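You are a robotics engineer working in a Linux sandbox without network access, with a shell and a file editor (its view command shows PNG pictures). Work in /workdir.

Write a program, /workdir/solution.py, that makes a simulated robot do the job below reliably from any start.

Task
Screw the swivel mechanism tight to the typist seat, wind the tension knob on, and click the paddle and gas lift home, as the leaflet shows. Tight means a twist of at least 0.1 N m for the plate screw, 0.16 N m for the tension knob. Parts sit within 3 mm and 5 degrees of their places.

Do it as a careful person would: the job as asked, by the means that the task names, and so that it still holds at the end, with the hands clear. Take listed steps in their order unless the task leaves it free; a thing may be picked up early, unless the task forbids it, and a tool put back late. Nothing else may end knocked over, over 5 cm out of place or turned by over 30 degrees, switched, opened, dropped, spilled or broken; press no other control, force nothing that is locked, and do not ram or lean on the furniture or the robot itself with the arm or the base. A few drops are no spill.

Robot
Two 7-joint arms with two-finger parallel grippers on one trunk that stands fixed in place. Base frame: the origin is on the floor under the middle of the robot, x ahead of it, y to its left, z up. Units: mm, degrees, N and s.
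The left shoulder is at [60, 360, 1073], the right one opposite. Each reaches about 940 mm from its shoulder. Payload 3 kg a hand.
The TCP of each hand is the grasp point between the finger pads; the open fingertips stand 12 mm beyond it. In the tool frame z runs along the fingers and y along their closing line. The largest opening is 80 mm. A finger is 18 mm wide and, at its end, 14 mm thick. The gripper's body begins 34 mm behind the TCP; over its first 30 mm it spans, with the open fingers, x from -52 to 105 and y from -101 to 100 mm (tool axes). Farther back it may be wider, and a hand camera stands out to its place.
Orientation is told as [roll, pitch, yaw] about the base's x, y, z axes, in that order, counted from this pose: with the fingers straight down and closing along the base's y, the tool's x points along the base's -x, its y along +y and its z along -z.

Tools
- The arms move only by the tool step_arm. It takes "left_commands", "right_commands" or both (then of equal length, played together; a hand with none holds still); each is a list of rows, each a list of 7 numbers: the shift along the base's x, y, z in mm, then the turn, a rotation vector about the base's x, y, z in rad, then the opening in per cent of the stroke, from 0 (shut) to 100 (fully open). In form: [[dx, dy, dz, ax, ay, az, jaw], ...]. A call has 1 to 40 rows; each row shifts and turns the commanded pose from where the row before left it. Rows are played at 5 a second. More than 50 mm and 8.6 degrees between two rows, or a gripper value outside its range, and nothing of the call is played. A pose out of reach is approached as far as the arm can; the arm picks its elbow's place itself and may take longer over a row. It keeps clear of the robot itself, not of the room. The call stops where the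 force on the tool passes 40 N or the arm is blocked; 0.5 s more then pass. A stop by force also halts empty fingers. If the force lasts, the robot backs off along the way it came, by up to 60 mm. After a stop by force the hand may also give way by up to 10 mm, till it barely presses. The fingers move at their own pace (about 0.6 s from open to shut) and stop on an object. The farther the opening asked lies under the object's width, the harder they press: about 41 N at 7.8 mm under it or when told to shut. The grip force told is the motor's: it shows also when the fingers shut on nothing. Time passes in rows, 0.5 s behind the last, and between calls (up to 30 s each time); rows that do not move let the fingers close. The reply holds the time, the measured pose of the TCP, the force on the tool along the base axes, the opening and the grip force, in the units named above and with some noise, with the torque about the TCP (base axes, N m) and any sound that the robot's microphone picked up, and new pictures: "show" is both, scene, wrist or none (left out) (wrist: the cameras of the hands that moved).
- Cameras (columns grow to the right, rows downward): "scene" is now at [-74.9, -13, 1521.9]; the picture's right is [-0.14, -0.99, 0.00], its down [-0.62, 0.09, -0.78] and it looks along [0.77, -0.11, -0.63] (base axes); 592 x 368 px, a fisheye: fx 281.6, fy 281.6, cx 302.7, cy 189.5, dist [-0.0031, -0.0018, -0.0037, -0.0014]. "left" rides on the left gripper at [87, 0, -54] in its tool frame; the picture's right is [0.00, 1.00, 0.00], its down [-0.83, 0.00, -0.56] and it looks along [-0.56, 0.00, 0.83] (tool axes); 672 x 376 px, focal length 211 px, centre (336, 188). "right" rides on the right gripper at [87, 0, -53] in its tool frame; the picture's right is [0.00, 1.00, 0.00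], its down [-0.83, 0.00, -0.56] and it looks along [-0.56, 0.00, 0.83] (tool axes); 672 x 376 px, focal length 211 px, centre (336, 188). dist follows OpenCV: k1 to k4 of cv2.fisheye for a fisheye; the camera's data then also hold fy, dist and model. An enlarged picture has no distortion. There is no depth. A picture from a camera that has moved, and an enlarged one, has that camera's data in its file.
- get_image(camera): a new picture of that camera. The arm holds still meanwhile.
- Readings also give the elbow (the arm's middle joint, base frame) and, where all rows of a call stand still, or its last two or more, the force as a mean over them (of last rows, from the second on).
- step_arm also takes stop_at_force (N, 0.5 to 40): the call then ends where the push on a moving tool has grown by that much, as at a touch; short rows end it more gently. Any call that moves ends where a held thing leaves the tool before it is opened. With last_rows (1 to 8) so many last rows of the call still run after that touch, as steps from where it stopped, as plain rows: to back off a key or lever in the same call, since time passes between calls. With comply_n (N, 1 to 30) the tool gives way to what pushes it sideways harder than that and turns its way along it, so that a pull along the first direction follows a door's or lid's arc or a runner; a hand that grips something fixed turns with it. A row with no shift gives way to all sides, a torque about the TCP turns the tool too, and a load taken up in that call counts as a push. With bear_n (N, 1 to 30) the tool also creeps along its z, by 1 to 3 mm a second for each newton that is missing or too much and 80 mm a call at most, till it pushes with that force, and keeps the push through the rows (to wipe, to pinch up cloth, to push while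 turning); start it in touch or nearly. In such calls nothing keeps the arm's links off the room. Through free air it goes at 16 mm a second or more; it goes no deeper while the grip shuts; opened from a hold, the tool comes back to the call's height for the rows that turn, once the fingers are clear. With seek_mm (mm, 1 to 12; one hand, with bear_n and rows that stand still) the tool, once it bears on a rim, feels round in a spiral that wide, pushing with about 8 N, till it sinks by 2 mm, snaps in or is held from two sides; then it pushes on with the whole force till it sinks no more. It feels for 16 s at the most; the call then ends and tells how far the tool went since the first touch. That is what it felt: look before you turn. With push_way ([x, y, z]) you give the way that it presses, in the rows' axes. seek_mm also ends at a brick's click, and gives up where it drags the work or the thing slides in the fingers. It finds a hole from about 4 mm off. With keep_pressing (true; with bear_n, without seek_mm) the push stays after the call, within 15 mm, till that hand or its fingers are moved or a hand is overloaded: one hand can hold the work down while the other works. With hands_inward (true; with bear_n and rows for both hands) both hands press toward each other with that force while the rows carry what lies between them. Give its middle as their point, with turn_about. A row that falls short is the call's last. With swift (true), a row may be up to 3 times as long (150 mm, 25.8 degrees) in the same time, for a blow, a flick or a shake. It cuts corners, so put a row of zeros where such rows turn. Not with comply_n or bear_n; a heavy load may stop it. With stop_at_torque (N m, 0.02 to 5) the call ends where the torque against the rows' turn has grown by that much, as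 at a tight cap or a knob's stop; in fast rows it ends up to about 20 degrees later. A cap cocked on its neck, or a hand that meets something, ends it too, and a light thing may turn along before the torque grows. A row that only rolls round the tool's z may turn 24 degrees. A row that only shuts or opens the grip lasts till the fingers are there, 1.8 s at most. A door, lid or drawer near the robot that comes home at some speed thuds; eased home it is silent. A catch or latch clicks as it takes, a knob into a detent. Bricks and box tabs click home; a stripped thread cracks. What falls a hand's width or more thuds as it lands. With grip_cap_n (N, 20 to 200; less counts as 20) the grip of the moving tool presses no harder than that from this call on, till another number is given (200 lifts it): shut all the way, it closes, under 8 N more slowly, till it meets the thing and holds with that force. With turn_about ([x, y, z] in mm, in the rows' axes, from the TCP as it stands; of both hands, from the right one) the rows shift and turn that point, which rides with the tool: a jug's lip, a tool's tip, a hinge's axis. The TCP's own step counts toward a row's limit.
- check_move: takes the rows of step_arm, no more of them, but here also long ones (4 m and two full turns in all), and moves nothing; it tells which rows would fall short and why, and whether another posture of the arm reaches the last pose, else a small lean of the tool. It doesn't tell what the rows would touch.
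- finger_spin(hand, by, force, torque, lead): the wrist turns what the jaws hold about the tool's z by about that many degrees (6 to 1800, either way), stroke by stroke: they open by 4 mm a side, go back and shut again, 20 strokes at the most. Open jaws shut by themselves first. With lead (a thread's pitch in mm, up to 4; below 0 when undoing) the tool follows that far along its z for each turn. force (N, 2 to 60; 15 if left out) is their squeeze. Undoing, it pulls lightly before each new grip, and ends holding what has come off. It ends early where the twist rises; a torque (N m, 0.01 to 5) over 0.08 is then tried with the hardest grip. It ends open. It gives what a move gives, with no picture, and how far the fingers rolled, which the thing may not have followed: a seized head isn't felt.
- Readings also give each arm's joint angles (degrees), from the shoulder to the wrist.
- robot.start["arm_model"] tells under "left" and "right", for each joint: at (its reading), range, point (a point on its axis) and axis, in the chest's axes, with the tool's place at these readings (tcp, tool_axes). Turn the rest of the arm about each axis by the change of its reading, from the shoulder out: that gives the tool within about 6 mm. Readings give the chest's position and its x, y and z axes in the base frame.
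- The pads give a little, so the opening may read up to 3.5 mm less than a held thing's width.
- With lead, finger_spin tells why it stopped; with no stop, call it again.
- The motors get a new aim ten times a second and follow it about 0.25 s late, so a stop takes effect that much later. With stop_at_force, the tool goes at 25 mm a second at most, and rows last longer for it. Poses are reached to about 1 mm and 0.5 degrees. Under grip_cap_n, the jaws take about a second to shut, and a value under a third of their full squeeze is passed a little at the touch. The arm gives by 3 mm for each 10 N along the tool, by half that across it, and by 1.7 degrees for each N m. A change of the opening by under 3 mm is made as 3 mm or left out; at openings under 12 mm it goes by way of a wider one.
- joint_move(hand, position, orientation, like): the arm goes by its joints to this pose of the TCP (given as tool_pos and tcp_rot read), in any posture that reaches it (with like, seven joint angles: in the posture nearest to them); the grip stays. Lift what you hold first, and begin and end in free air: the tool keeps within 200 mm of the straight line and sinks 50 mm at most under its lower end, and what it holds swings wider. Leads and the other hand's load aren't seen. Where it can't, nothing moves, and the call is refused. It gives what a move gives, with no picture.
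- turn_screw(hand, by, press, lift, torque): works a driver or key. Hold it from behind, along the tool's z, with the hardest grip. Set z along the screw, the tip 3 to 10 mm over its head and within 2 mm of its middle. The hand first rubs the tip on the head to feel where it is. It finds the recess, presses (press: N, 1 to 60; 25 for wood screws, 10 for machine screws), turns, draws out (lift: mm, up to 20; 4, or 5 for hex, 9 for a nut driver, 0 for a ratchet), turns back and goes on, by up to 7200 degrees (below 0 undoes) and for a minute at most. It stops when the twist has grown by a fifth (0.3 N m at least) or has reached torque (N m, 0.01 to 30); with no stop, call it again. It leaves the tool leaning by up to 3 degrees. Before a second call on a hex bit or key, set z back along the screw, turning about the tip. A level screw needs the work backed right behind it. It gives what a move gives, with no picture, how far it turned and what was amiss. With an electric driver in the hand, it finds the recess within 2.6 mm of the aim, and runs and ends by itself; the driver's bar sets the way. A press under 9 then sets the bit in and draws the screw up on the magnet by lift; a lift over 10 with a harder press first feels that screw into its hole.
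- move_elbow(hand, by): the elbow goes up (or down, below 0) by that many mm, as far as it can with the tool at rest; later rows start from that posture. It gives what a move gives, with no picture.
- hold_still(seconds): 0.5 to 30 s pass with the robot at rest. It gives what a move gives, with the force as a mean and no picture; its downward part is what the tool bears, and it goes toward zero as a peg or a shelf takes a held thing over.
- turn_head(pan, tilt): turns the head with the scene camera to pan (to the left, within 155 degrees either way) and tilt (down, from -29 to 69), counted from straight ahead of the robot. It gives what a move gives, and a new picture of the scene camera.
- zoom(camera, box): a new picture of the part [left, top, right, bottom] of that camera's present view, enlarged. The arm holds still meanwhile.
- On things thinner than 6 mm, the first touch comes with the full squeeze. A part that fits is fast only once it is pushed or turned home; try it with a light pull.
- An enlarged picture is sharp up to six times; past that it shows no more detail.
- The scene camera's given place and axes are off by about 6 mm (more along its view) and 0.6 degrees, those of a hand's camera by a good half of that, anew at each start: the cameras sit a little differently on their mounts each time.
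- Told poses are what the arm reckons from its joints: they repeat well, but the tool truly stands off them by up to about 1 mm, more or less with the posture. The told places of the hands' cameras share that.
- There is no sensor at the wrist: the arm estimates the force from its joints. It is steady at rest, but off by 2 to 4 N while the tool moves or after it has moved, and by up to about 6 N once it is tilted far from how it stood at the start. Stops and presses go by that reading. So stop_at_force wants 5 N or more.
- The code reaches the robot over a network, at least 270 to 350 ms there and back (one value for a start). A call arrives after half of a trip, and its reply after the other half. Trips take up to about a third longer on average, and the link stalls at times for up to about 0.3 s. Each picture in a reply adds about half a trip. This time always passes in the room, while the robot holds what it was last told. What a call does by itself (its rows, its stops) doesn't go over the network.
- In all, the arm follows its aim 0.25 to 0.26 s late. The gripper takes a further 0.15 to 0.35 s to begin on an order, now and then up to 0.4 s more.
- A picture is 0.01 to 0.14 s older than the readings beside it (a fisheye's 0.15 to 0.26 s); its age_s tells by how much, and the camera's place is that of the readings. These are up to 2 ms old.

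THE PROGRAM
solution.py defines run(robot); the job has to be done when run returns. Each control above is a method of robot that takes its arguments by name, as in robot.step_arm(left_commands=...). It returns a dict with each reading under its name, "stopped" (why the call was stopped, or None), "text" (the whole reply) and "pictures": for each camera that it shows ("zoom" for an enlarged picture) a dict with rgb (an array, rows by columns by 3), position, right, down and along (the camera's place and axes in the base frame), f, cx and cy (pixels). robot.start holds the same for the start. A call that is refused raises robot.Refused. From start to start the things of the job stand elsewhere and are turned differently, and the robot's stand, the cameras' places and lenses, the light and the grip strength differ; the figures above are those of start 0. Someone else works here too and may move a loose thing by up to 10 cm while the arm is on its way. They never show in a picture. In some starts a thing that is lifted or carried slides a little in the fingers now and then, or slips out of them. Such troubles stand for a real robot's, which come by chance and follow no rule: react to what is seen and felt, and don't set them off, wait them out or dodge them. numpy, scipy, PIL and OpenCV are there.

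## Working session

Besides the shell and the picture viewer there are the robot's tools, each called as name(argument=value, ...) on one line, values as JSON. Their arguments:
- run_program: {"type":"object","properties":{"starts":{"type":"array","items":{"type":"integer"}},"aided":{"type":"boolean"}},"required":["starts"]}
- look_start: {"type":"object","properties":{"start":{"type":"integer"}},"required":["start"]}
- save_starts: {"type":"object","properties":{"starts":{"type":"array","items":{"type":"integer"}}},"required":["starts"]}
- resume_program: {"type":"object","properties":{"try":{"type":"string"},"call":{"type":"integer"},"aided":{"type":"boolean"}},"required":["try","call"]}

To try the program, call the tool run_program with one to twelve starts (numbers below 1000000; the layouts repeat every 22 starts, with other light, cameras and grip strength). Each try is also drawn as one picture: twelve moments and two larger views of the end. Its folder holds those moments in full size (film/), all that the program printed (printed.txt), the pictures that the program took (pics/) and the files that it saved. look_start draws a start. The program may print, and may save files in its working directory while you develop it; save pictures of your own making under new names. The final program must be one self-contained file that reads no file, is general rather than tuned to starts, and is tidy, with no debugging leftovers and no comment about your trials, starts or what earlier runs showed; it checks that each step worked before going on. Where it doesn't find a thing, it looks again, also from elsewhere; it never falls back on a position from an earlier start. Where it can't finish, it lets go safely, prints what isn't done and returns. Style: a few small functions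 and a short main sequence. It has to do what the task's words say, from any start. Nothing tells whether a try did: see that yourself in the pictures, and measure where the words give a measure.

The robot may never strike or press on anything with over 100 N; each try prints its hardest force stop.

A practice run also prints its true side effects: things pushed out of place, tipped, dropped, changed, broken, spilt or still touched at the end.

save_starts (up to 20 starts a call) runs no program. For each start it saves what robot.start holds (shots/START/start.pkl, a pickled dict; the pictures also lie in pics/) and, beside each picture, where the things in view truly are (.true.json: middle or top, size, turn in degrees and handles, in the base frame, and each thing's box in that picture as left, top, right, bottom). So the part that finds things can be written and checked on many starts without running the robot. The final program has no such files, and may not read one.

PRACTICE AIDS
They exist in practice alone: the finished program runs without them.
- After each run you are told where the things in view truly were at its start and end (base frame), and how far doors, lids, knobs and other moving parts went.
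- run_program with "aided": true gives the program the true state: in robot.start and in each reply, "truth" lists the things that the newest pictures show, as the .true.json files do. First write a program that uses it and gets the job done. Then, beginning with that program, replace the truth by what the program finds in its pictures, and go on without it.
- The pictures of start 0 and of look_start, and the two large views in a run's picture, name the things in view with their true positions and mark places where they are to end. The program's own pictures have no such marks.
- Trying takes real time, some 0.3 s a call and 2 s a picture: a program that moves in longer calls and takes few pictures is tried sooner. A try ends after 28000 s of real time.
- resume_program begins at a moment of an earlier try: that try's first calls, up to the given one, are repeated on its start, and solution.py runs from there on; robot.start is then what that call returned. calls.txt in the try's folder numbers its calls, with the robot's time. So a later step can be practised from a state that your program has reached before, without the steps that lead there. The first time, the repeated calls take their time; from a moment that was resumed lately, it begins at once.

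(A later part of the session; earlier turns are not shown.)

```bash
cd /workdir && cat src/a_head.py src/b_parts.py src/c_view.py
```

```text
"""Assemble the typist seat as the leaflet shows: mechanism, four screws, knob, paddle, gas lift.

Lengths are in mm, angles in degrees and forces in N. A pose is a 4 x 4 matrix in the base frame.
"""
from collections import namedtuple
from contextlib import suppress
from itertools import chain, islice, product

import cv2
import numpy as np
from scipy.optimize import least_squares
from scipy.spatial.transform import Rotation


class Trouble(Exception):
    """A step did not come out as it should."""


# ---------------------------------------------------------------- geometry

UP = np.array([0, 0, 1.0])


def shift(x=0.0, y=0.0, z=0.0):
    pose = np.eye(4)
    pose[:3, 3] = x, y, z
    return pose


def turn(axes, *angles):
    pose = np.eye(4)
    pose[:3, :3] = Rotation.from_euler(axes, angles if len(angles) > 1 else angles[0], degrees=True).as_matrix()
    return pose


def level(x, y, z, yaw=0.0):
    return shift(x, y, z) @ turn('z', yaw)


def nudge(x):
    """The pose of a shift x[:3] and a rotation vector x[3:]."""
    pose = shift(*x[:3])
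    pose[:3, :3] = Rotation.from_rotvec(x[3:], degrees=True).as_matrix()
    return pose


def apply(pose, points):
    return np.asarray(points, float) @ pose[:3, :3].T + pose[:3, 3]


def at(pose):
    return pose[:3, 3].copy()


def inverse(pose):
    return np.linalg.inv(pose)


def length(vector):
    return np.linalg.norm(vector, axis=-1)


def apart(first, second, points):
    """How far the points move at the most from one pose to the other."""
    return length(apply(first, points) - apply(second, points)).max()


def bearing(vector):
    return np.degrees(np.arctan2(vector[1], vector[0]))


def yaw_of(pose):
    return bearing(pose[:3, 0])


def wrap(angle):
    return (angle + 180) % 360 - 180


def spun(pose, yaw):
    """The pose, turned about the upright through its origin."""
    return level(*at(pose), yaw) @ shift(*-at(pose)) @ pose


def hand_at(point, yaw, lean=0.0, roll=0.0):
    """The tool over a point, its camera toward yaw; it leans to the camera's side and rolls to a finger's."""
    return level(*point, yaw) @ turn('YX', lean, roll + 180)


def ring(radius, z, x=0.0, y=0.0, count=32):
    angle = np.linspace(0, 2 * np.pi, count, endpoint=False)
    return np.c_[x + radius * np.cos(angle), y + radius * np.sin(angle), np.full(count, z)]


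def lathe(*profile, x=0.0, y=0.0):
    return np.vstack([ring(radius, z, x, y) for radius, z in profile])


def prism(half_outline, bottom, top):
    """A convex piece whose outline is mirrored about the y axis."""
    return np.array([(side * x, y, z) for x, y in half_outline for side in (1, -1) for z in (bottom, top)], float)


def box(xs, ys, zs):
    return np.array([(x, y, z) for x in xs for y in ys for z in zs], float)



# ---------------------------------------------------------------- the parts, each in its own frame

# pieces: convex point sets that make up its outline; rests: the ways it lies on a level;
# grain: its finest detail; sure: the share of its outline that a picture has to show;
# faint: the share that is worth a second look, on the bench and on the dark seat
Part = namedtuple('Part', 'name pieces rests grain sure faint', defaults=[None])

# The hands keep MARGIN from all things; the tops of the bench and the seat are drawn that much too low.
BENCH_HEIGHT, SEAT_HEIGHT, PLATE, MARGIN = 740.0, 55.0, 3.0, 2.0
SEAT = box((-175, 175), (-162, 162), (-SEAT_HEIGHT, -MARGIN))
HOLES = np.array([[-56, -58, 0], [56, -58, 0], [70, 58, 0], [-70, 58, 0]], float)
STUD, SOCKET, TAB = np.array([0, -42, 59.0]), np.array([0, 27, 60.0]), np.array([124.8, -1.9, 43.0])
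SCREW_TIP, DRIVER_TIP, LIFT_TIP = np.array([0, 0, -14.7]), np.array([0, 0, -220.0]), np.array([0, 0, -116.0])

MECHANISM = Part('mechanism', [prism([(84, 74), (84, 44), (46, 26)], 0, PLATE), prism([(46, 26), (46, -29)], 0, PLATE),
                               prism([(46, -29), (70, -45), (70, -74)], 0, PLATE), prism([(24, 58), (24, -62)], 3, 28),
                               lathe((18.5, 28), (18.5, 60), y=27), box((25, 130), (-5.5, 1.5), (16, 18))],
                 [shift()], 2.0, 0.5, (0.46, 0.3))
SCREW = Part('screw', [lathe((5.25, -2), (5.25, 2), (3.9, 3.1)), lathe((2.1, -14.7), (2.9, -13.7), (2.9, -2))],
             [shift(z=5.2) @ turn('y', 78), shift(z=3.1) @ turn('y', 180)], 0.4, 0.62, (0.56, 0.56))
KNOB = Part('knob', [lathe((19.7, 0), (20.7, 3), (20.7, 23), (19, 27))],
            [shift(), shift(z=20.7) @ turn('x', 90) @ shift(z=-13.5)], 0.6, 0.72, (0.6, 0.36))
PADDLE = Part('paddle', [prism([(8.7, -10), (8.7, 10)], 0, 20), prism([(8.1, 10), (10.9, 28)], 0, 9),
                         prism([(10.9, 28), (18.7, 44), (21.1, 56), (18.3, 67), (8, 72)], 0, 9)],
              [shift()], 1.2, 0.78, (0.62, 0.5))
LIFT = Part('gas lift', [lathe((12, -116), (13.3, -113), (14, -85), (14, -40)), lathe((25, -40), (25, 40), (23, 73))],
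            [shift(z=25) @ turn('y', 90), shift(z=116), shift(z=79) @ turn('y', 180)], 2.0, 0.5, (0.46, 0.3))
DRIVER = Part('driver', [box((-21, 21), (-21, 21), (-134, 0)), box((-38, 28), (-6, 6), (-126, -110)),
                         lathe((0.7, -220), (3, -215), (3, -134))], [shift(z=226)], 1.2, 0.5)
BIT = Part('bit', [lathe((0.7, 0), (3, 5), (3, 16))], [], 0.2, 0.42)
KNOB_TRAVEL = 11.5

# How a knob and a paddle may lie after a fall, and how a paddle is set down so that it tips onto its underside.
KNOB_UPSIDE_DOWN, KNOB_ON_SIDE = shift(z=27) @ turn('x', 180), KNOB.rests[1]
PADDLE_UPSIDE_DOWN = shift(y=10) @ turn('x', -10) @ shift(0, -10, 20) @ turn('y', 180)
PADDLE_ON_TIP = turn('x', -70) @ shift(y=-72)
TAB_END = Part('tab', [box((-3.9, 3.9), (-1, 1), (0,))], [], 0.12, 0.5)
HEAD_TOP, HEAD_RING, RECESS, HEAD_OVER_PLATE, HEAD_SEATED = np.array([0, 0, 3.1]), 4.4, 2.9, 6.0, 1.2

# What is fixed to the bench, counted from the point of the bench under the electric driver.
BENCH = box((-289, 235), (-194, 790), (-40, 0))
FIXTURES = {'bench': box((-289, 600), (-600, 1200), (-40, -MARGIN)), 'rack': box((-34, 34), (-138, 52), (0, 72)),
            'hand driver': box((-18, 18), (-103, -67), (72, 196)),
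            'strip': box((-244, -94), (13, 43), (0, 16)), 'block': box((-216, -162), (-109, -35), (0, 34)),
            'leaflet': box((235, 400), (-100, 700), (0, 290)), 'other work': box((-289, 400), (790, 1200), (0, 80))}
SAFE_ON_BENCH = 85.0
LIFT_STAND, RACK_HOLE = np.array([-189, -72, 34.0]), np.array([0, 0, 72.0])
UPRIGHTS = [lathe((12, 28), (12, 58), y=STUD[1]), box((120, 130), (-4, 0), (16, 43))]

# ---------------------------------------------------------------- pictures

class View:
    """A picture without distortion, with the place of its camera."""

    def __init__(self, picture, mount=np.eye(4)):
        self.rgb = picture['rgb'].astype(np.float32)
        self.f, self.centre = picture['f'], np.array([picture['cx'], picture['cy']])
        self.told = shift(*picture['position'])
        self.told[:3, :3] = Rotation.from_matrix(np.c_[picture['right'], picture['down'], picture['along']]).as_matrix()
        self.pose = self.told @ mount

    def project(self, points):
        seen = (np.asarray(points, float) - at(self.pose)) @ self.pose[:3, :3]
        return self.centre + self.f * seen[..., :2] / np.maximum(seen[..., 2:], 1)

    def cast(self, points, z):
        """Where the lines of sight through the points meet the level z."""
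        rays = np.asarray(points, float) - at(self.pose)
        return at(self.pose) + rays * (z - self.pose[2, 3]) / rays[..., 2:]

    def read(self, pixels, image):
        pixels = (pixels - 0.5).astype(np.float32)
        return cv2.remap(image, pixels[..., 0], pixels[..., 1], cv2.INTER_LINEAR, borderValue=(np.nan,) * 3)

    def plan(self, image, centre, half, step):
        """The image as seen from straight above on the level of centre, and the place of each of its pixels."""
        xs, ys = (np.arange(-h, h + step / 2, step) for h in np.broadcast_to(half, 2))
        grid = centre + np.stack(np.meshgrid(xs, ys, [0], indexing='ij'), -1)[:, :, 0]
        pixel = length(centre - at(self.pose)) / self.f
        return self.read(self.project(grid), blur(image, 0.4 * step / pixel)), grid

    def light(self):
        return np.log(self.rgb.mean(2) + 8)

    def warmth(self):
        """High on brass and wood, middling on the bench, low on black and grey; shadows change it little."""
        logs = np.log(blur(self.rgb, 0.7) + 8)
        return (logs[..., 0] + logs[..., 1]) / 2 - logs[..., 2]

    def shade(self):
        """High on black and grey things, also where they gleam; low on the bench, also in shadow."""
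        return -self.light() - 3 * self.warmth()

    def colours(self):
        """Brightness and two hues, scaled so that their edges count alike."""
        logs = np.log(self.rgb + 12)
        return logs @ np.array([[1 / 3, 1.5, 2], [1 / 3, 1.5, -2], [1 / 3, -3, 0]], np.float32)

    def red(self):
        hue = self.colours()[..., 2]
        return (hue - np.median(hue) > 1.5).astype(np.uint8)

    def gleam(self):
        return (self.rgb.mean(2) / 255) ** 2

    def gold(self):
        return self.rgb[..., 0] * 1.5 - self.rgb[..., 2]


def blur(image, sigma):
    return cv2.GaussianBlur(image, (0, 0), max(sigma, 0.1))


def contrast(image, inside, outside):
    """At each pixel, the mean under one mask less the mean under another."""
    kernel = (inside / inside.sum() - outside / outside.sum()).astype(np.float32)
    return cv2.filter2D(np.nan_to_num(image, nan=np.nanmedian(image)), -1, kernel)


def round_spots(image, step, inside, outside):
    """The contrast between two bands of radii."""
    size = int(outside[1] / step) + 1
    radius = np.hypot(*np.mgrid[-size:size + 1, -size:size + 1]) * step
    return contrast(image, *((radius >= low) & (radius <= high) for low, high in (inside, outside)))


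def match_pattern(spots, grid, pattern, yaws):
    """The level pose at which the weakest spot under the pattern is strongest, and that strength."""
    step, best = grid[1, 0, 0] - grid[0, 0, 0], (None, -np.inf)
    for yaw in yaws:
        moves = [np.array([[1, 0, -y], [0, 1, -x]]) for x, y, _ in apply(turn('z', yaw), pattern) / step]
        weakest = np.min([cv2.warpAffine(spots, move, spots.shape[::-1]) for move in moves], 0)
        if weakest.max() > best[1]:
            best = level(*grid.reshape(-1, 3)[weakest.argmax()], yaw), weakest.max()
    return best


def fit_circle(view, image, centre, radius, window):
    """The centre of a level disc that is brighter in the image than its surround, or None."""
    centre, spokes, wanted = np.array(centre, float), ring(1, 0, count=48), radius
    for reach in (window, window / 2, window / 3):
        radii = radius + np.arange(-reach, reach, 0.05)
        profiles = view.read(view.project(centre + spokes[:, None] * radii[:, None]), image)
        if np.isnan(profiles).any():
            return None
        fall = -np.gradient(cv2.GaussianBlur(profiles, (0, 0), 5, sigmaY=0.01), axis=1)
        edge, terms = radii[fall.argmax(1)], np.c_[spokes[:, :2], np.ones(len(spokes))]
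        fit = least_squares(lambda x: terms @ x - edge, [0, 0, radius], loss='cauchy', f_scale=reach / 6)
        centre[:2], radius = centre[:2] + fit.x[:2], fit.x[2]
    return centre if np.median(abs(fit.fun)) < 0.3 and abs(radius - wanted) < 0.9 else None


def fit_level(pattern, points):
    """The level pose that lays the pattern on the points."""
    cross = (points - points.mean(0)).T @ (pattern - pattern.mean(0))
    spin = turn('z', bearing([cross[0, 0] + cross[1, 1], cross[1, 0] - cross[0, 1]]))
    return shift(*points.mean(0) - apply(spin, pattern.mean(0))) @ spin


def hull(points):
    return cv2.convexHull(points.astype(np.float32), returnPoints=False)[:, 0]


def silhouette(view, pieces, pose, middle, step, size):
    """The part's mask in a plan around middle."""
    mask = np.zeros((2 * size + 1,) * 2, np.float32)
    for piece in pieces:
        flat = (view.cast(apply(pose, piece), middle[2]) - middle)[:, 1::-1] / step + size
        cv2.fillConvexPoly(mask, np.round(flat[hull(flat)] * 16).astype(np.int32), 1, shift=4)
    return mask


def edge_field(image, sigma):
    """Edge directions as complex numbers of twice their angle, whichever side is the brighter."""
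    down, across = np.gradient(blur(image, sigma).reshape(*image.shape[:2], -1), axis=(0, 1))
    return np.nan_to_num(((down + 1j * across) ** 2).sum(2))


def match_shape(view, part, poses, reach):
    """Scores and poses, the best first, that fit the edges in the view; the poses given slide on their level."""
    points, step = np.vstack(part.pieces), part.grain
    placed = apply(poses[0], points)
    middle = np.array([*at(poses[0])[:2], placed[hull(view.project(placed)), 2].mean()])
    size = int(max(length(view.cast(apply(pose, points), middle[2]) - middle).max() for pose in poses) / step) + 5
    image, grid = view.plan(view.colours(), middle, reach + min(size, 200) * step, step)
    field = edge_field(image, 1.2)
    if size > 200 or not field.any():
        return []
    field /= abs(field) + 4 * np.median(abs(field[field != 0])) + 1e-4
    scores = []
    for pose in poses:
        kernel = edge_field(silhouette(view, part.pieces, pose, middle, step, size), 1.2)
        scores.append(sum(cv2.filter2D(take(field), -1, take(kernel), borderType=cv2.BORDER_CONSTANT)
                          for take in (np.real, np.imag)) / abs(kernel).sum())
    best, which = np.max(scores, 0), np.argmax(scores, 0)
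    peaks = (best == cv2.dilate(best, np.ones((15, 15)))) & (abs(grid - middle).max(2) <= reach) & (best > 0.2)
    return sorted(((score, shift(*spot - middle) @ poses[k]) for score, spot, k in
                   zip(best[peaks], grid[peaks], which[peaks])), key=lambda match: -match[0])


def shape_in(view, part, pose, reach):
    """Where the part is seen, near a pose and on its level; or None."""
    found = match_shape(view, part, [pose], reach)
    return at(found[0][1]) if found and found[0][0] > part.sure else None


def circle(radius, sure=0.5):
    return Part('circle', [ring(radius, 0)], [], 0.07 * radius ** 0.5, sure)


def outline(view, pieces, pose, spacing):
    """Points of the part that lie on its outline in the view, and the outward normals there."""
    flats = [view.project(apply(pose, piece)) for piece in pieces]
    hulls = [flat[hull(flat)].astype(np.float32) for flat in flats]
    points, normals = [], []
    for piece, flat, own in zip(pieces, flats, hulls):
        order = hull(flat)
        order = np.r_[order, order[0]]
        run = np.r_[0, np.cumsum(length(np.diff(flat[order], axis=0)))]
        for s in np.arange(spacing / 2, run[-1], spacing):
            k = np.searchsorted(run, s) - 1
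            share, (a, b) = (s - run[k]) / (run[k + 1] - run[k]), order[k:k + 2]
            edge = flat[b] - flat[a]
            normal = np.array([edge[1], -edge[0]]) / length(edge)
            probe = tuple(map(float, flat[a] + share * edge + 1.5 * normal))
            if all(cv2.pointPolygonTest(other, probe, False) < 0 for other in hulls):
                points.append(piece[a] + share * (piece[b] - piece[a]))
                normals.append(normal)
    return np.array(points), np.array(normals)


def edges_near(view, pieces, pose, window, bright):
    """Outline points of the part, their normals, how far along these the view has an edge, and its weight."""
    scale = view.f / length(at(pose) - at(view.pose))
    points, normals = outline(view, pieces, pose, 4)
    pixels, steps = view.project(apply(pose, points)), np.linspace(-window, window, 41) * scale
    image = blur(view.gleam() if bright else view.colours(), window * scale / 8)
    slope = np.nan_to_num(np.gradient(view.read(pixels[:, None] + normals[:, None] * steps[:, None], image), axis=1))
    fall = -slope if bright else length(slope)
    weights = np.sqrt(np.clip(fall.max(1) / max(np.percentile(fall.max(1), 60), 1e-9), 0, 1)) / scale
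    return points, normals, (pixels * normals).sum(1) + steps[fall.argmax(1)], weights


def fit_outline(view, pieces, place, stiffness, windows, bright=False):
    """The pose place(x) that fits the edges in the view best; the stiffness holds each part of x near zero."""
    x = np.zeros(len(stiffness))
    for window in windows:
        points, normals, found, weights = edges_near(view, pieces, place(x), window, bright)

        def misses(x):
            return np.r_[((view.project(apply(place(x), points)) * normals).sum(1) - found) * weights, x * stiffness]
        x = least_squares(misses, x, loss='cauchy', f_scale=window / 5).x
    return place(x)
```

```bash
cd /workdir && cat src/d_arm.py src/e_scene.py
```

```text
# ---------------------------------------------------------------- the arms

CAMERA = np.array([[0, -0.829, -0.559, 87], [1, 0, 0, 0], [0, -0.559, 0.829, -54], [0, 0, 0, 1]])
STROKE, FINGERTIP, WRIST_ASIDE, LONGEST_STRETCH = 80.0, 12.5, 88.0, 714.0
PLAIN_POSTURE = [0, -20, 0, 140, 0, 60, 0]
HAND = np.vstack([box((-18, 0, 18), np.linspace(-94, 94, 15), (-34,)), box((-20, 20), (-102, 102), (-45, -75, -105)),
                  box((-20, 20), (-60, -30, 30, 60), (-65, -100)), box((-52, -36), (-17, 0, 17), (-45, -63, -82)),
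                  [(x, y, z) for x, z in ((95, -48), (73, -61), (107, -68), (84, -81), (55, -80)) for y in (-13, 0, 13)],
                  box((35, 62), (-80,), (-106, -145)), box((80,), (-50,), (-106, -145)),
                  *(ring(radius, z, count=12) for radius, z in ((45, -112), (46, -140), (55, -170), (62, -210), (62, -260)))])


def fingers(opening):
    inner = opening / 2
    return np.vstack([box((-9, 0, 9), (-inner - thickness, -inner, inner, inner + thickness), (z,))
                      for z, thickness in ((FINGERTIP, 14), (3, 14), (-6, 16), (-20, 26))])


class Arm:
    """One arm with its gripper and its camera."""

    def __init__(self, robot, side, readings, sounds):
        self.robot, self.side, self.readings, self.sounds = robot, side, readings, sounds
        self.sign = 1 if side == 'left' else -1
        self.shoulder = np.add(readings['chest position'], readings['arm_model'][side]['point'][0])
        self.mount, self.bench = np.eye(4), BENCH_HEIGHT
        self.opening, self.aim = min(self.width, STROKE), self.pose
        self.home, self.load, self.held = hand_at((350, 450 * self.sign, 1150), 180), None, None

    @property
    def pose(self):
        return shift(*self.readings[self.side + '_tool_pos']) @ turn('xyz', *self.readings[self.side + '_tcp_rot']) \
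            @ turn('y', 180)

    @property
    def width(self):
        return self.readings[self.side + '_gripper_width']

    @property
    def force(self):
        return np.array(self.readings[self.side + '_contact_force'])

    @property
    def winding(self):
        return abs(self.readings[self.side + '_joint angles'][0])

    def call(self, control, **arguments):
        reply = getattr(self.robot, control)(**arguments)
        self.readings.update(reply)
        self.sounds += [line for line in reply['text'].splitlines() if line.startswith('heard')]
        return reply

    def use(self, control, **arguments):
        """A control that moves this hand by itself."""
        reply = self.call(control, hand=self.side, **arguments)
        self.aim = self.pose
        return reply

    def outward(self, point):
        return bearing(point - self.shoulder)

    def wrist(self, pose):
        """Where the wrist lies when it is turned toward the shoulder."""
        flange = apply(pose, [0, 0, -207])
        aside = np.cross(pose[:3, 2], np.cross(self.shoulder - flange, pose[:3, 2]))
        return flange + WRIST_ASIDE * aside / length(aside)

    def overreach(self, pose):
        return length(self.wrist(pose) - self.shoulder) - LONGEST_STRETCH

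    def split(self, pose):
        """The tool's lean as a rotation vector, and its yaw from the middle of the last joint's range."""
        axis = np.cross([0, 0, -1], pose[:3, 2])
        lean = axis / max(length(axis), 1e-9) * np.degrees(np.arctan2(length(axis), -pose[2, 2]))
        return lean, wrap(yaw_of(nudge(np.r_[0, 0, 0, -lean]) @ pose) - self.outward(at(pose)) - 135 * self.sign)

    def reaches(self, pose):
        """A hand that is nearly level has to point away from the shoulder, or the forearm would lie low."""
        level_inward = pose[2, 2] > -0.6 and abs(wrap(bearing(pose[:3, 2]) - self.outward(at(pose)))) > 70
        return self.overreach(pose) <= 0 and abs(self.split(pose)[1]) <= 150 and not level_inward

    def path(self, start, end, step=40.0, rows=1):
        """Poses along a straight move, one for each row; the hand turns the way that its last joint allows."""
        (lean0, yaw0), (lean1, yaw1) = self.split(start), self.split(end)
        yaw0, yaw1 = (yaw + self.outward(at(pose)) + 135 * self.sign for yaw, pose in ((yaw0, start), (yaw1, end)))
        if abs(wrap(yaw1 - yaw0)) < 15:
            yaw1 = yaw0 + wrap(yaw1 - yaw0)
        angle = abs(yaw1 - yaw0) + length(lean1 - lean0)
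        count = int(np.ceil(max(length(at(end) - at(start)) / step, angle / min(8, step), rows)))
        return [nudge(np.r_[at(start) + s * (at(end) - at(start)), lean0 + s * (lean1 - lean0)])
                @ hand_at((0, 0, 0), yaw0 + s * (yaw1 - yaw0)) for s in np.arange(1, count + 1) / count]

    def drawn_in(self, pose):
        """The pose, moved toward the shoulder as far as the arm's length demands."""
        inward = (self.shoulder - self.wrist(pose)) * [1, 1, 0]
        return shift(*inward / length(inward) * 1.1 * max(self.overreach(pose), 0)) @ pose

    def commands(self, poses):
        poses = [self.aim] + list(poses)
        return {self.side + '_commands': [
            [*map(float, at(b) - at(a)), *map(float, Rotation.from_matrix(b[:3, :3] @ a[:3, :3].T).as_rotvec()),
             float(self.opening / STROKE * 100)] for a, b in zip(poses, poses[1:])]}

    def can_follow(self, poses):
        """Whether the joints allow all of these poses, one after the other."""
        some = poses[::-1][::len(poses) // 40 + 1][::-1]
        return 'every row is in reach' in self.robot.check_move(**self.commands(some))['text']

    def arrived(self, goal, reply):
        """Keep track of the commanded pose; after a stop or a push it is the measured one."""
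        near = not reply['stopped'] and length(at(self.pose) - at(goal)) < 1.2
        self.aim = shift(*0.25 * (at(self.pose) - at(goal))) @ goal if near else self.pose

    def play(self, poses, **options):
        for first in range(0, len(poses), 40):
            part = poses[first:first + 40]
            reply = self.call('step_arm', **self.commands(part), **options)
            self.arrived(part[-1], reply)
            if reply['stopped']:
                break
        return reply

    def follow(self, poses):
        stopped = self.play(poses)['stopped']
        if not stopped and length(at(self.pose) - at(poses[-1])) > 3:
            stopped = self.play(self.path(self.aim, poses[-1], 8))['stopped']
        if stopped or length(at(self.pose) - at(poses[-1])) > 8:
            raise Trouble(f'the {self.side} hand did not get where it should: {stopped or "out of reach"}')

    def move(self, *goals, step=40.0):
        self.follow([pose for a, b in zip((self.aim,) + goals, goals) for pose in self.path(a, b, step)])

    def settle(self, goal, tip=(0, 0, 0)):
        """Come down on a pose until the readings show that a point in the tool's frame is over its place."""
        for _ in range(8):
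            aim = shift(*(goal - self.pose)[:3, :3] @ tip) @ goal
            self.move(shift(z=2) @ aim, aim, step=3)
            if length((apply(self.pose, tip) - apply(goal, tip))[:2]) <= 0.35:
                break

    def feel(self, goal, force=6, step=1.0):
        """Move slowly; tells whether something was touched on the way."""
        stopped = self.play(self.path(self.aim, goal, step), stop_at_force=force)['stopped']
        if stopped and 'force' not in stopped:
            raise Trouble(f'the {self.side} hand was stopped: {stopped}')
        return bool(stopped)

    def press(self, force, poses, **options):
        """Push straight down with a force while going through some poses."""
        self.play(poses, bear_n=force, push_way=[0, 0, -1], **options)
        self.aim = self.pose

    def bear(self, force, rows=8, **options):
        self.press(force, [self.aim] * rows, **options)

    def ease(self):
        """Take a push off again."""
        self.bear(2)

    def grip(self, opening):
        self.opening = opening
        self.play([self.aim] * 4)
        return self.width

    def shoot(self, point, half):
        """An enlarged picture that shows so many mm to each side of a point."""
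        seen = apply(inverse(self.pose @ CAMERA @ self.mount), point)
        size = np.array([336.0, 188.0])
        reach = size * np.clip(211 * half / max(seen[2], 1) / size[1], 1 / 6, 1)
        middle = np.clip(size + 211 * seen[:2] / max(seen[2], 1), reach, 2 * size - reach)
        reply = self.robot.zoom(camera=self.side, box=[*map(float, middle - reach), *map(float, middle + reach)])
        return View(reply['pictures']['zoom'], self.mount)


# ---------------------------------------------------------------- the workplace, and moving about in it

def solid(pose, points, rounding=0.0):
    """The box around some points, with its upright edges rounded."""
    half = np.ptp(points, axis=0) / 2
    return inverse(pose @ shift(*points.min(0) + half)), half, min(rounding, *half[:2])


def gap(solids, points):
    """How far each point is from the nearest solid."""
    inward, half, rounding = (np.array(each)[:, None] for each in zip(*solids))
    beyond = abs(np.atleast_2d(points) @ inward[:, 0, :3, :3].transpose(0, 2, 1) + inward[..., :3, 3]) - half
    flat = beyond[..., :2] + rounding[..., None]
    return np.maximum(length(np.maximum(flat, 0)) + np.minimum(flat.max(-1), 0) - rounding, beyond[..., 2]).min(0)


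class Thing:
    """A part, where it was last seen or put, whether it is in its place, and whether it is fast there."""

    def __init__(self, part):
        self.part, self.pose, self.fitted, self.fast = part, None, False, False

    def points(self):
        return apply(self.pose, np.vstack(self.part.pieces))

    def solids(self):
        pieces = self.part.pieces + (UPRIGHTS if self.part is MECHANISM else [])
        return [solid(self.pose, piece, 99 * (len(piece) > 30)) for piece in pieces]


class Scene:
    """The two arms and all that is known of the things around them."""

    def __init__(self, robot):
        readings = dict(robot.start)
        self.robot, self.seat, self.station, self.hold, self.sounds = robot, None, None, None, []
        self.arms = self.left, self.right = [Arm(robot, side, readings, self.sounds) for side in ('left', 'right')]
        self.mechanism, self.knob, self.paddle, self.lift, self.driver = map(
            Thing, (MECHANISM, KNOB, PADDLE, LIFT, DRIVER))
        self.screws = [Thing(SCREW) for _ in HOLES]
        self.tries, self.chance = 0, np.random.default_rng(0)

    def whim(self):
        """A small cost by chance, so that a step that is begun anew tries other grips and other views."""
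        return self.chance.uniform(0, 7) * (self.tries > 0)

    def heard(self, *words):
        return any(word in sound for word in words for sound in self.sounds)

    def things(self):
        loads = [arm.load for arm in self.arms]
        return [thing for thing in (self.mechanism, self.knob, self.paddle, self.lift, self.driver, *self.screws)
                if thing.pose is not None and thing not in loads]

    def loose(self):
        """The larger parts that still lie on the bench."""
        return [thing for thing in self.things()
                if thing.part in (MECHANISM, KNOB, PADDLE, LIFT) and self.inside(at(thing.pose))[0] < 0]

    def solids(self, *but):
        solids = [solid(self.station, points) for name, points in FIXTURES.items() if name not in but]
        solids += [] if 'seat' in but else [solid(self.seat, SEAT, 60)]
        return solids + [each for thing in self.things() if thing not in but for each in thing.solids()]

    def walls(self, thing, point=None):
        """The solids around a thing, or around a point for it, without the one that it rests on."""
        on_seat = self.inside(at(thing.pose) if point is None else point)[0] > 0
        return self.solids(thing, 'bench', *['seat'] * int(on_seat))

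    def nearer(self, point):
        return self.left if point[1] > 0 else self.right

    def other(self, arm):
        return self.right if arm is self.left else self.left

    def inside(self, point):
        """How far a point is inside the outline of the seat, and inside that of the bench."""
        return [-gap([solid(pose, np.r_[outline + [0, 0, 2000], outline - [0, 0, 2000]], rounding)], [*point[:2], 0])[0]
                for pose, outline, rounding in ((self.seat, SEAT, 60), (self.station, BENCH, 0))]

    def move_seat(self, pose):
        """Note a new pose of the seat; what lies on it has gone along."""
        for thing in self.things():
            if self.inside(at(thing.pose))[0] > 0:
                thing.pose = pose @ inverse(self.seat) @ thing.pose
        self.seat = pose

    def squared_seat(self):
        """The seat's pose, turned by quarters so that its x points away from the robot, and its half sizes."""
        quarters = round(yaw_of(self.seat) / 90)
        return self.seat @ turn('z', -90 * quarters), np.roll(SEAT.max(0)[:2], quarters)

    def floor(self, arm, point):
        """The point of the bench, or of the seat's top, under a point."""
        return np.array([*point[:2], arm.bench + SEAT_HEIGHT * (self.inside(point)[0] > 0)])


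def room(solids, arm, pose, opening=None):
    """The least gap between the solids and the hand with its load, if it stood at the pose."""
    points = [HAND, fingers(arm.opening if opening is None else opening)]
    points += [apply(arm.held, piece) for piece in arm.load.part.pieces] if arm.load else []
    wrist = arm.wrist(pose)
    hinge = np.cross(pose[:3, 2], wrist - at(pose)) / WRIST_ASIDE
    forearm = [wrist, wrist - 110 * hinge[2] * hinge]
    return min(gap(solids, apply(pose, np.vstack(points))).min(), gap(solids, forearm).min() - 70)


def backed(pose, distance=45):
    return pose @ shift(z=-distance)


def free(solids, arm, pose, opening=None):
    """Whether the hand can come down behind the pose and go into it along its fingers."""
    poses = chain((backed(pose, distance) for distance in (0, 15, 30, 45)),
                  (arm.drawn_in(shift(z=rise) @ backed(pose)) for rise in (25, 60, 120)))
    return arm.reaches(pose) and all(room(solids, arm, each, opening) > MARGIN for each in poses)


def way(scene, arm, start, goal):
    """Poses that go up, across and down to the goal, no higher than the things in between demand."""
    solids = scene.solids()
    for height in max(start[2, 3], goal[2, 3]) + np.arange(0, 420, 15):
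        first, last = (shift(z=height - pose[2, 3]) @ pose for pose in (start, goal))
        across = [arm.drawn_in(pose) for pose in [first] + arm.path(first, last, 25)]
        if all(room(solids, arm, pose) > 15 for pose in across):
            return arm.path(start, across[0]) + across[1:] + arm.path(across[-1], goal)
    raise Trouble(f'no free way for the {arm.side} hand')


def cross(scene, arm, goal):
    arm.follow(way(scene, arm, arm.aim, goal))


def park(scene, arm):
    """Bring the hand home; an arm whose shoulder has wound itself up takes its plain posture there."""
    try:
        if length(at(arm.aim) - at(arm.home)) > 20:
            cross(scene, arm, arm.home)
    except Trouble:
        if arm.winding < 150:
            raise
    if arm.winding > 70:
        with suppress(scene.robot.Refused):
            arm.use('joint_move', position=at(arm.home).tolist(), orientation=[0, 0, 0], like=PLAIN_POSTURE)


def get_ready(scene, arm):
    """Take the other hand out of the way, and see to it that this arm's shoulder has room to turn."""
    park(scene, scene.other(arm))
    if arm.winding > 125:
        park(scene, arm)


def travel(scene, arm, goal):
    get_ready(scene, arm)
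    cross(scene, arm, goal)


def can_visit(scene, arm, *poses):
    """Whether the arm's joints allow it to come behind each pose in turn, and to go into it."""
    get_ready(scene, arm)
    route = [arm.aim]
    for pose in poses:
        route += way(scene, arm, route[-1], backed(pose)) + [pose, backed(pose)]
    return arm.can_follow(route[1:])


def look(scene, arm, point, half, slant=0.0, side=0.0):
    """A picture of so many mm around a point, from above or at a slant from one side."""
    solids, options, wanted = scene.solids(), [], apply(turn('yz', slant, side), [0, 0, 1])
    for yaw, lean, off, farther in product(range(0, 360, 30), range(-45, 46, 15), (-16, -8, 0), (0, 60, 150)):
        camera = hand_at((0, 0, 0), yaw, lean) @ CAMERA
        back = -(camera @ turn('x', -off))[:3, 2]
        pose = hand_at(point + (130 + 1.3 * half + farther) * back - at(camera), yaw, lean)
        turning = abs(wrap(yaw - yaw_of(arm.aim)))
        cost = 60 * length(back - wanted) + 0.03 * turning + 0.1 * abs(lean) + 0.2 * farther
        options.append((cost + scene.whim(), pose))
    for _, pose in sorted(options, key=lambda option: option[0]):
        if arm.reaches(pose) and all(room(solids, arm, shift(z=rise) @ pose) > 15 for rise in (0, 40, 80, 130)):
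            travel(scene, arm, pose)
            return arm.shoot(point, half)
    raise Trouble(f'the {arm.side} hand finds no place to look from')
```

```bash
cd /workdir && cat src/f_find.py
```

```text
# ---------------------------------------------------------------- finding things

def inserts_in(view, seat, window=5.0):
    """The seat's brass inserts that the view shows, by their number."""
    gold, found = view.gold(), {}
    for k, guess in enumerate(apply(seat, HOLES)):
        image, grid = view.plan(gold, guess, window + 13, 0.5)
        spots = round_spots(image, 0.5, (4.5, 7.5), (9, 12))[26:-26, 26:-26]
        centre = fit_circle(view, gold, grid[26:-26, 26:-26].reshape(-1, 3)[spots.argmax()], 8, 2)
        if centre is not None:
            found[k] = centre
    return found


def seat_in(view, near, half):
    """The seat's pose from the pattern of its inserts, or None."""
    image, grid = view.plan(view.warmth() + view.light() / 3, near, half, 1.5)
    spots = cv2.dilate(round_spots(image, 1.5, (0, 8), (11, 20)), np.ones((3, 3)))
    dark = blur(np.nan_to_num(view.plan(view.shade(), near, half, 1.5)[0], nan=-9), 12)
    pose, strength = match_pattern(spots * (dark > np.percentile(dark, 60)), grid, HOLES, np.arange(0, 360, 1.5))
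    return pose if strength > 0.1 else None


def driver_in(view, near, half):
    """Roughly the point of the bench under the red driver, whose top is its highest red in the view; or None."""
    _, labels, stats, _ = cv2.connectedComponentsWithStats(view.red())
    for k in 1 + np.argsort(-stats[1:, cv2.CC_STAT_AREA]):
        left, top, width, height, _ = stats[k]
        pixel = np.array([np.nonzero(labels[top:top + width // 2] == k)[1].mean(), top + width / 3])
        foot = view.cast(apply(view.pose, np.r_[(pixel - view.centre) / view.f, 1]), near[2] + 226) - [0, 0, 226]
        if height > 1.5 * width and (abs(foot - near)[:2] < half).all():
            return foot
    return None


def cross_in(view, z):
    """The middle of the white cross on the driver's red top, or None."""
    _, labels, stats, middles = cv2.connectedComponentsWithStats(1 - view.red(), connectivity=4)
    light, areas = view.light(), stats[:, cv2.CC_STAT_AREA] * ((view.pose[2, 3] - z) / view.f) ** 2
    for k in np.nonzero((areas > 15) & (areas < 150))[0]:
        if light[labels == k].mean() > np.median(light[labels == 0]) + 0.3:
            return view.cast(apply(view.pose, np.r_[(middles[k] + 0.5 - view.centre) / view.f, 1]), z)
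    return None


def overview(scene):
    """Find the seat and the driver's station with the head camera."""
    for pan, tilt in ((0, 42), (-12, 38), (12, 46), (-25, 42)):
        scene.robot.turn_head(pan=pan, tilt=tilt)
        view = View(scene.robot.zoom(camera='scene', box=[170, 70, 440, 290])['pictures']['zoom'])
        scene.seat = seat_in(view, np.array([740, 0, BENCH_HEIGHT + SEAT_HEIGHT]), (260, 400))
        foot = None if scene.seat is None else driver_in(view, at(scene.seat) - [0, 270, SEAT_HEIGHT], (250, 220))
        if foot is not None:
            scene.station = shift(*foot + [22, 0, 0])
            scene.driver.pose = scene.station @ DRIVER.rests[0]
            return
    raise Trouble('the seat and the driver were not found')


def fit_mount(arm, sights, seat, top=None):
    """Set the camera's error on its mount from sights of the inserts; gives the seat's pose."""
    def misses(x):
        holes, terms = apply(seat @ level(*x[6:]), HOLES), [[0.1 * x[2] if top is None else 3 * (seat[2, 3] + x[8] - top)]]
        for view, k, pixel in sights:
            view.pose = view.told @ nudge(x[:6])
            terms.append((view.project(holes[k]) - pixel) * length(holes[k] - at(view.pose)) / view.f)
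        return np.concatenate(terms)
    fit = least_squares(misses, np.zeros(10), loss='cauchy', f_scale=0.5)
    if np.median(abs(fit.fun)) > 0.4:
        raise Trouble('the views of the inserts do not agree')
    arm.mount = nudge(fit.x[:6])
    return seat @ level(*fit.x[6:])


def calibrate(scene, arm):
    """Learn how the hand's camera sits and how high the bench is, by looking at the seat and touching it."""
    outward, sights = arm.outward(at(scene.seat)), []
    for distance, spin in ((230, 0), (200, -130), (200, 130), (130, 130), (130, 0), (130, -130)):
        aimed = hand_at(at(scene.seat), outward + 180, 25) @ turn('z', 180 - 135 * arm.sign + spin)
        travel(scene, arm, arm.drawn_in(aimed @ shift(z=-distance)))
        view = arm.shoot(at(scene.seat), 120 if sights else 200)
        scene.seat = scene.seat if sights else seat_in(view, at(scene.seat), 220)
        if scene.seat is None:
            raise Trouble('the seat was lost')
        sights += [(view, k, view.project(centre)) for k, centre in inserts_in(view, scene.seat, 14).items()]
    if len(sights) < 14:
        raise Trouble('too few of the inserts were seen')
    scene.seat = fit_mount(arm, sights, scene.seat)
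    touch = hand_at(at(scene.seat) + [0, 0, FINGERTIP], outward + 180) @ shift(100)
    arm.opening = 20
    travel(scene, arm, shift(z=12) @ touch)
    if not arm.feel(shift(z=-12) @ touch):
        raise Trouble('the seat was not felt')
    top = arm.pose[2, 3] - FINGERTIP
    arm.move(shift(z=20) @ touch)
    scene.seat, arm.bench = fit_mount(arm, sights, scene.seat, top), top - SEAT_HEIGHT


def find_driver(scene):
    arm = scene.right
    for slant, side in ((0, 0), (20, 180), (20, 90)):
        top = cross_in(look(scene, arm, at(scene.driver.pose), 70, slant, side), arm.bench + DRIVER.rests[0][2, 3])
        if top is not None:
            scene.driver.pose = shift(*top)
            return
    raise Trouble('the driver was not found')


def extent(part):
    return length(np.vstack(part.pieces)).max()


def cloud(part):
    """Points on and inside a part."""
    return np.vstack([piece.mean(0) + share * (piece[::3] - piece.mean(0))
                      for piece in part.pieces for share in (1, 0.6, 0.2)])


def faint(scene, thing, point):
    return thing.part.faint[int(scene.inside(point)[0] > 0)]


def spins(part, pose, span):
    """The pose, turned on its level by up to so much either way, unless that makes no difference to its outline."""
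    if part in (KNOB, LIFT, SCREW) and abs(pose[2, 2]) > 0.99:
        return [pose]
    return [spun(pose, yaw) for yaw in range(-span, span + 1, 6)]


def refined(view, part, pose):
    """The pose of a resting part, shifted and turned on its level till its outline fits the view."""
    def place(x):
        return shift(*x[:2]) @ spun(pose, x[2])
    stiffness = [0.02, 0.02, 0.02 if len(spins(part, pose, 6)) > 1 else 9]
    return fit_outline(view, part.pieces, place, stiffness, np.multiply((4, 2, 1), part.grain))


def possible(scene, view, thing, pose):
    """Whether the thing could be seen at the pose: it is not hidden there, nor is the place taken."""
    taken = [at(other.pose) for other in scene.things() if other.part is thing.part and other is not thing]
    clear = list(np.linspace(at(pose) + 4 * UP, at(view.pose), 40))
    if thing.part is SCREW and pose[2, 2] < -0.9:
        taken += list(apply(scene.seat, HOLES))
    if thing.part is LIFT:
        clear += list(apply(pose, [-20 * UP, 20 * UP, 50 * UP]) - 13 * UP)
    return gap(scene.solids(thing), clear).min() > 0 and max(scene.inside(at(pose))) > -3 \
        and all(length(at(pose) - point) > 14 for point in taken)


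def matches(scene, arm, view, thing, near, reach):
    """Scores and poses, the best first, at which the thing may rest on the level of a point.

    Before it has been handled, only the gas lift may rest in more than one way.
    """
    part, found, last = thing.part, [], 0 if thing.pose is None else yaw_of(thing.pose)
    for rest in part.rests[:1] if thing.pose is None and part is not LIFT else part.rests:
        poses = spins(part, level(*near, last) @ rest, 87 if part is KNOB else 177)
        found += [(score, pose) for score, pose in match_shape(view, part, poses, reach)[:20]
                  if abs(scene.floor(arm, at(pose))[2] - near[2]) < 9 and possible(scene, view, thing, pose)]
    return sorted(found, key=lambda match: -match[0])


def right_way_up(view, part, pose):
    """The pose, turned over if the view shows the bore of the knob or the slot of the paddle."""
    if part not in (KNOB, PADDLE) or pose[2, 2] < 0.9:
        return pose
    radius, over = (3, KNOB_UPSIDE_DOWN) if part is KNOB else (1, PADDLE_UPSIDE_DOWN)
    image, _ = view.plan(view.light(), apply(pose @ over, [0, 0, 0]), 14, 0.25)
    return pose @ over if round_spots(image, 0.25, (0, radius), (2 * radius + 2, 8.5))[44:-44, 44:-44].min() < -0.5 else pose


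def glances(scene, arm, thing, near, angles):
    """Look closely at a point, from the least hidden angles first; gives the best score and pose in each view."""
    part, reach, others = thing.part, 15 + extent(thing.part) / 4, scene.solids(thing)

    def hidden(angle):
        line = near + np.outer(np.arange(15, 200, 5), apply(turn('yz', *angle), UP))
        return angle[0] / 6 - min(gap(others, line).min(), 9)
    for angle in sorted(angles, key=hidden):
        view = look(scene, arm, near, reach + extent(part), *angle)
        found = matches(scene, arm, view, thing, near, reach)
        yield (found[0][0], right_way_up(view, part, refined(view, part, found[0][1]))) if found else (0, None)


def inspect(scene, arm, thing, point, looks=1):
    """Look whether the thing rests at a point, and note its pose if so.

    A faint match counts where the thing was before, or where a view from the side agrees.
    """
    near, sides = scene.floor(arm, point), range(0, 360, 45)
    middle, least = cloud(thing.part).mean(0), faint(scene, thing, near)

    def witnesses():
        yield thing.pose
        yield next(other if score > least else None for score, other in glances(scene, arm, thing, near, product([33], sides)))
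    for score, pose in islice(glances(scene, arm, thing, near, [(0, 0), *product((17, 33), sides)]), looks):
        if score > thing.part.sure or score > least and any(
                other is not None and apart(other, pose, [middle]) < 2 + extent(thing.part) / 15 for other in witnesses()):
            thing.pose = pose
            return True
    return False


def tiles(scene, arm, near, radius, half, seat_too):
    """Points that cover the bench, and the seat's top if asked, outward from a point."""
    steps = np.arange(-5, 6) * 1.25 * half
    for x, y in sorted(product(steps, steps), key=lambda step: np.hypot(1.3 * step[0], step[1])):
        tile = near + [x, y, 0]
        on_seat, on_bench = scene.inside(tile)
        if np.hypot(x, y) < radius and length(tile - arm.shoulder) < 1050:
            if on_seat < half / 2 and on_bench > -half / 2:
                yield np.array([*tile[:2], arm.bench])
            if on_seat > -half / 2 and seat_too:
                yield np.array([*tile[:2], arm.bench + SEAT_HEIGHT])


def search(scene, arm, things, near, radius, sides=((0, 0), (25, 180), (25, -90))):
    """Look for like things around a point, first from above and then at a slant; tells whether all were found."""
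    part, missing = things[0].part, list(things)
    half, seat_too = min(250 * part.grain, 230), things[0].pose is not None
    for (slant, side), tile in product(sides, tiles(scene, arm, near, radius, half, seat_too)):
        view = look(scene, arm, tile, half, slant, side)
        for score, pose in matches(scene, arm, view, missing[0], tile, 1.3 * half)[:6]:
            if score > faint(scene, missing[0], tile) and possible(scene, view, missing[0], pose) \
                    and inspect(scene, arm, missing[0], at(pose)):
                missing.pop(0)
                if not missing:
                    return True
    return False


def find(scene, arm, thing):
    """Look at the thing where it was; if it is not there, search around, and at last all over the bench."""
    if thing.pose is not None:
        last = at(thing.pose)
        if inspect(scene, arm, thing, last, 2) or search(scene, arm, [thing], last, 300):
            return
    if not any(search(scene, each, [thing], apply(scene.station, [-100, 250 + 280 * each.sign, 0]), 450)
               for each in (arm, scene.other(arm))):
        raise Trouble(f'the {thing.part.name} was not found')


def find_seat(scene, arm):
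    """Measure the pose of the seat: by the mechanism once that is on it, before that by its inserts."""
    if scene.mechanism.fitted:
        was = scene.mechanism.pose
        find(scene, arm, scene.mechanism)
        seen, scene.mechanism.pose = scene.mechanism.pose, was
        return scene.move_seat(seen @ inverse(was) @ scene.seat)
    for slant in (0, 15, 25):
        near = scene.floor(arm, at(scene.seat))
        view = look(scene, arm, near, 110 + 4 * slant, slant, yaw_of(arm.aim) + 120)
        rough = seat_in(view, near, 220)
        found = {} if rough is None else inserts_in(view, rough)
        if len(found) == len(HOLES):
            return scene.move_seat(fit_level(HOLES, np.array(list(found.values()))))
    raise Trouble('the inserts of the seat were not seen')


def survey(scene):
    """Find all that the job needs."""
    for arm in scene.arms:
        arm.move(shift(z=max(arm.home[2, 3] - arm.aim[2, 3], 0)) @ arm.aim, arm.home)
    overview(scene)
    calibrate(scene, scene.left)
    for thing, ahead in ((scene.mechanism, -130), (scene.paddle, 50), (scene.knob, 50)):
        search(scene, scene.left, [thing], apply(scene.station, [ahead, 580, 0]), 450)
    calibrate(scene, scene.right)
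    find_driver(scene)
    scene.station = scene.driver.pose @ inverse(DRIVER.rests[0])
    search(scene, scene.right, [scene.lift], apply(scene.station, [-170, -100, 0]), 300)
    search(scene, scene.right, scene.screws, apply(scene.station, [-225, 0, 0]), 450, [(0, 0)])
    for thing in (scene.mechanism, scene.knob, scene.paddle, scene.lift):
        if thing.pose is None:
            find(scene, scene.left, thing)
```

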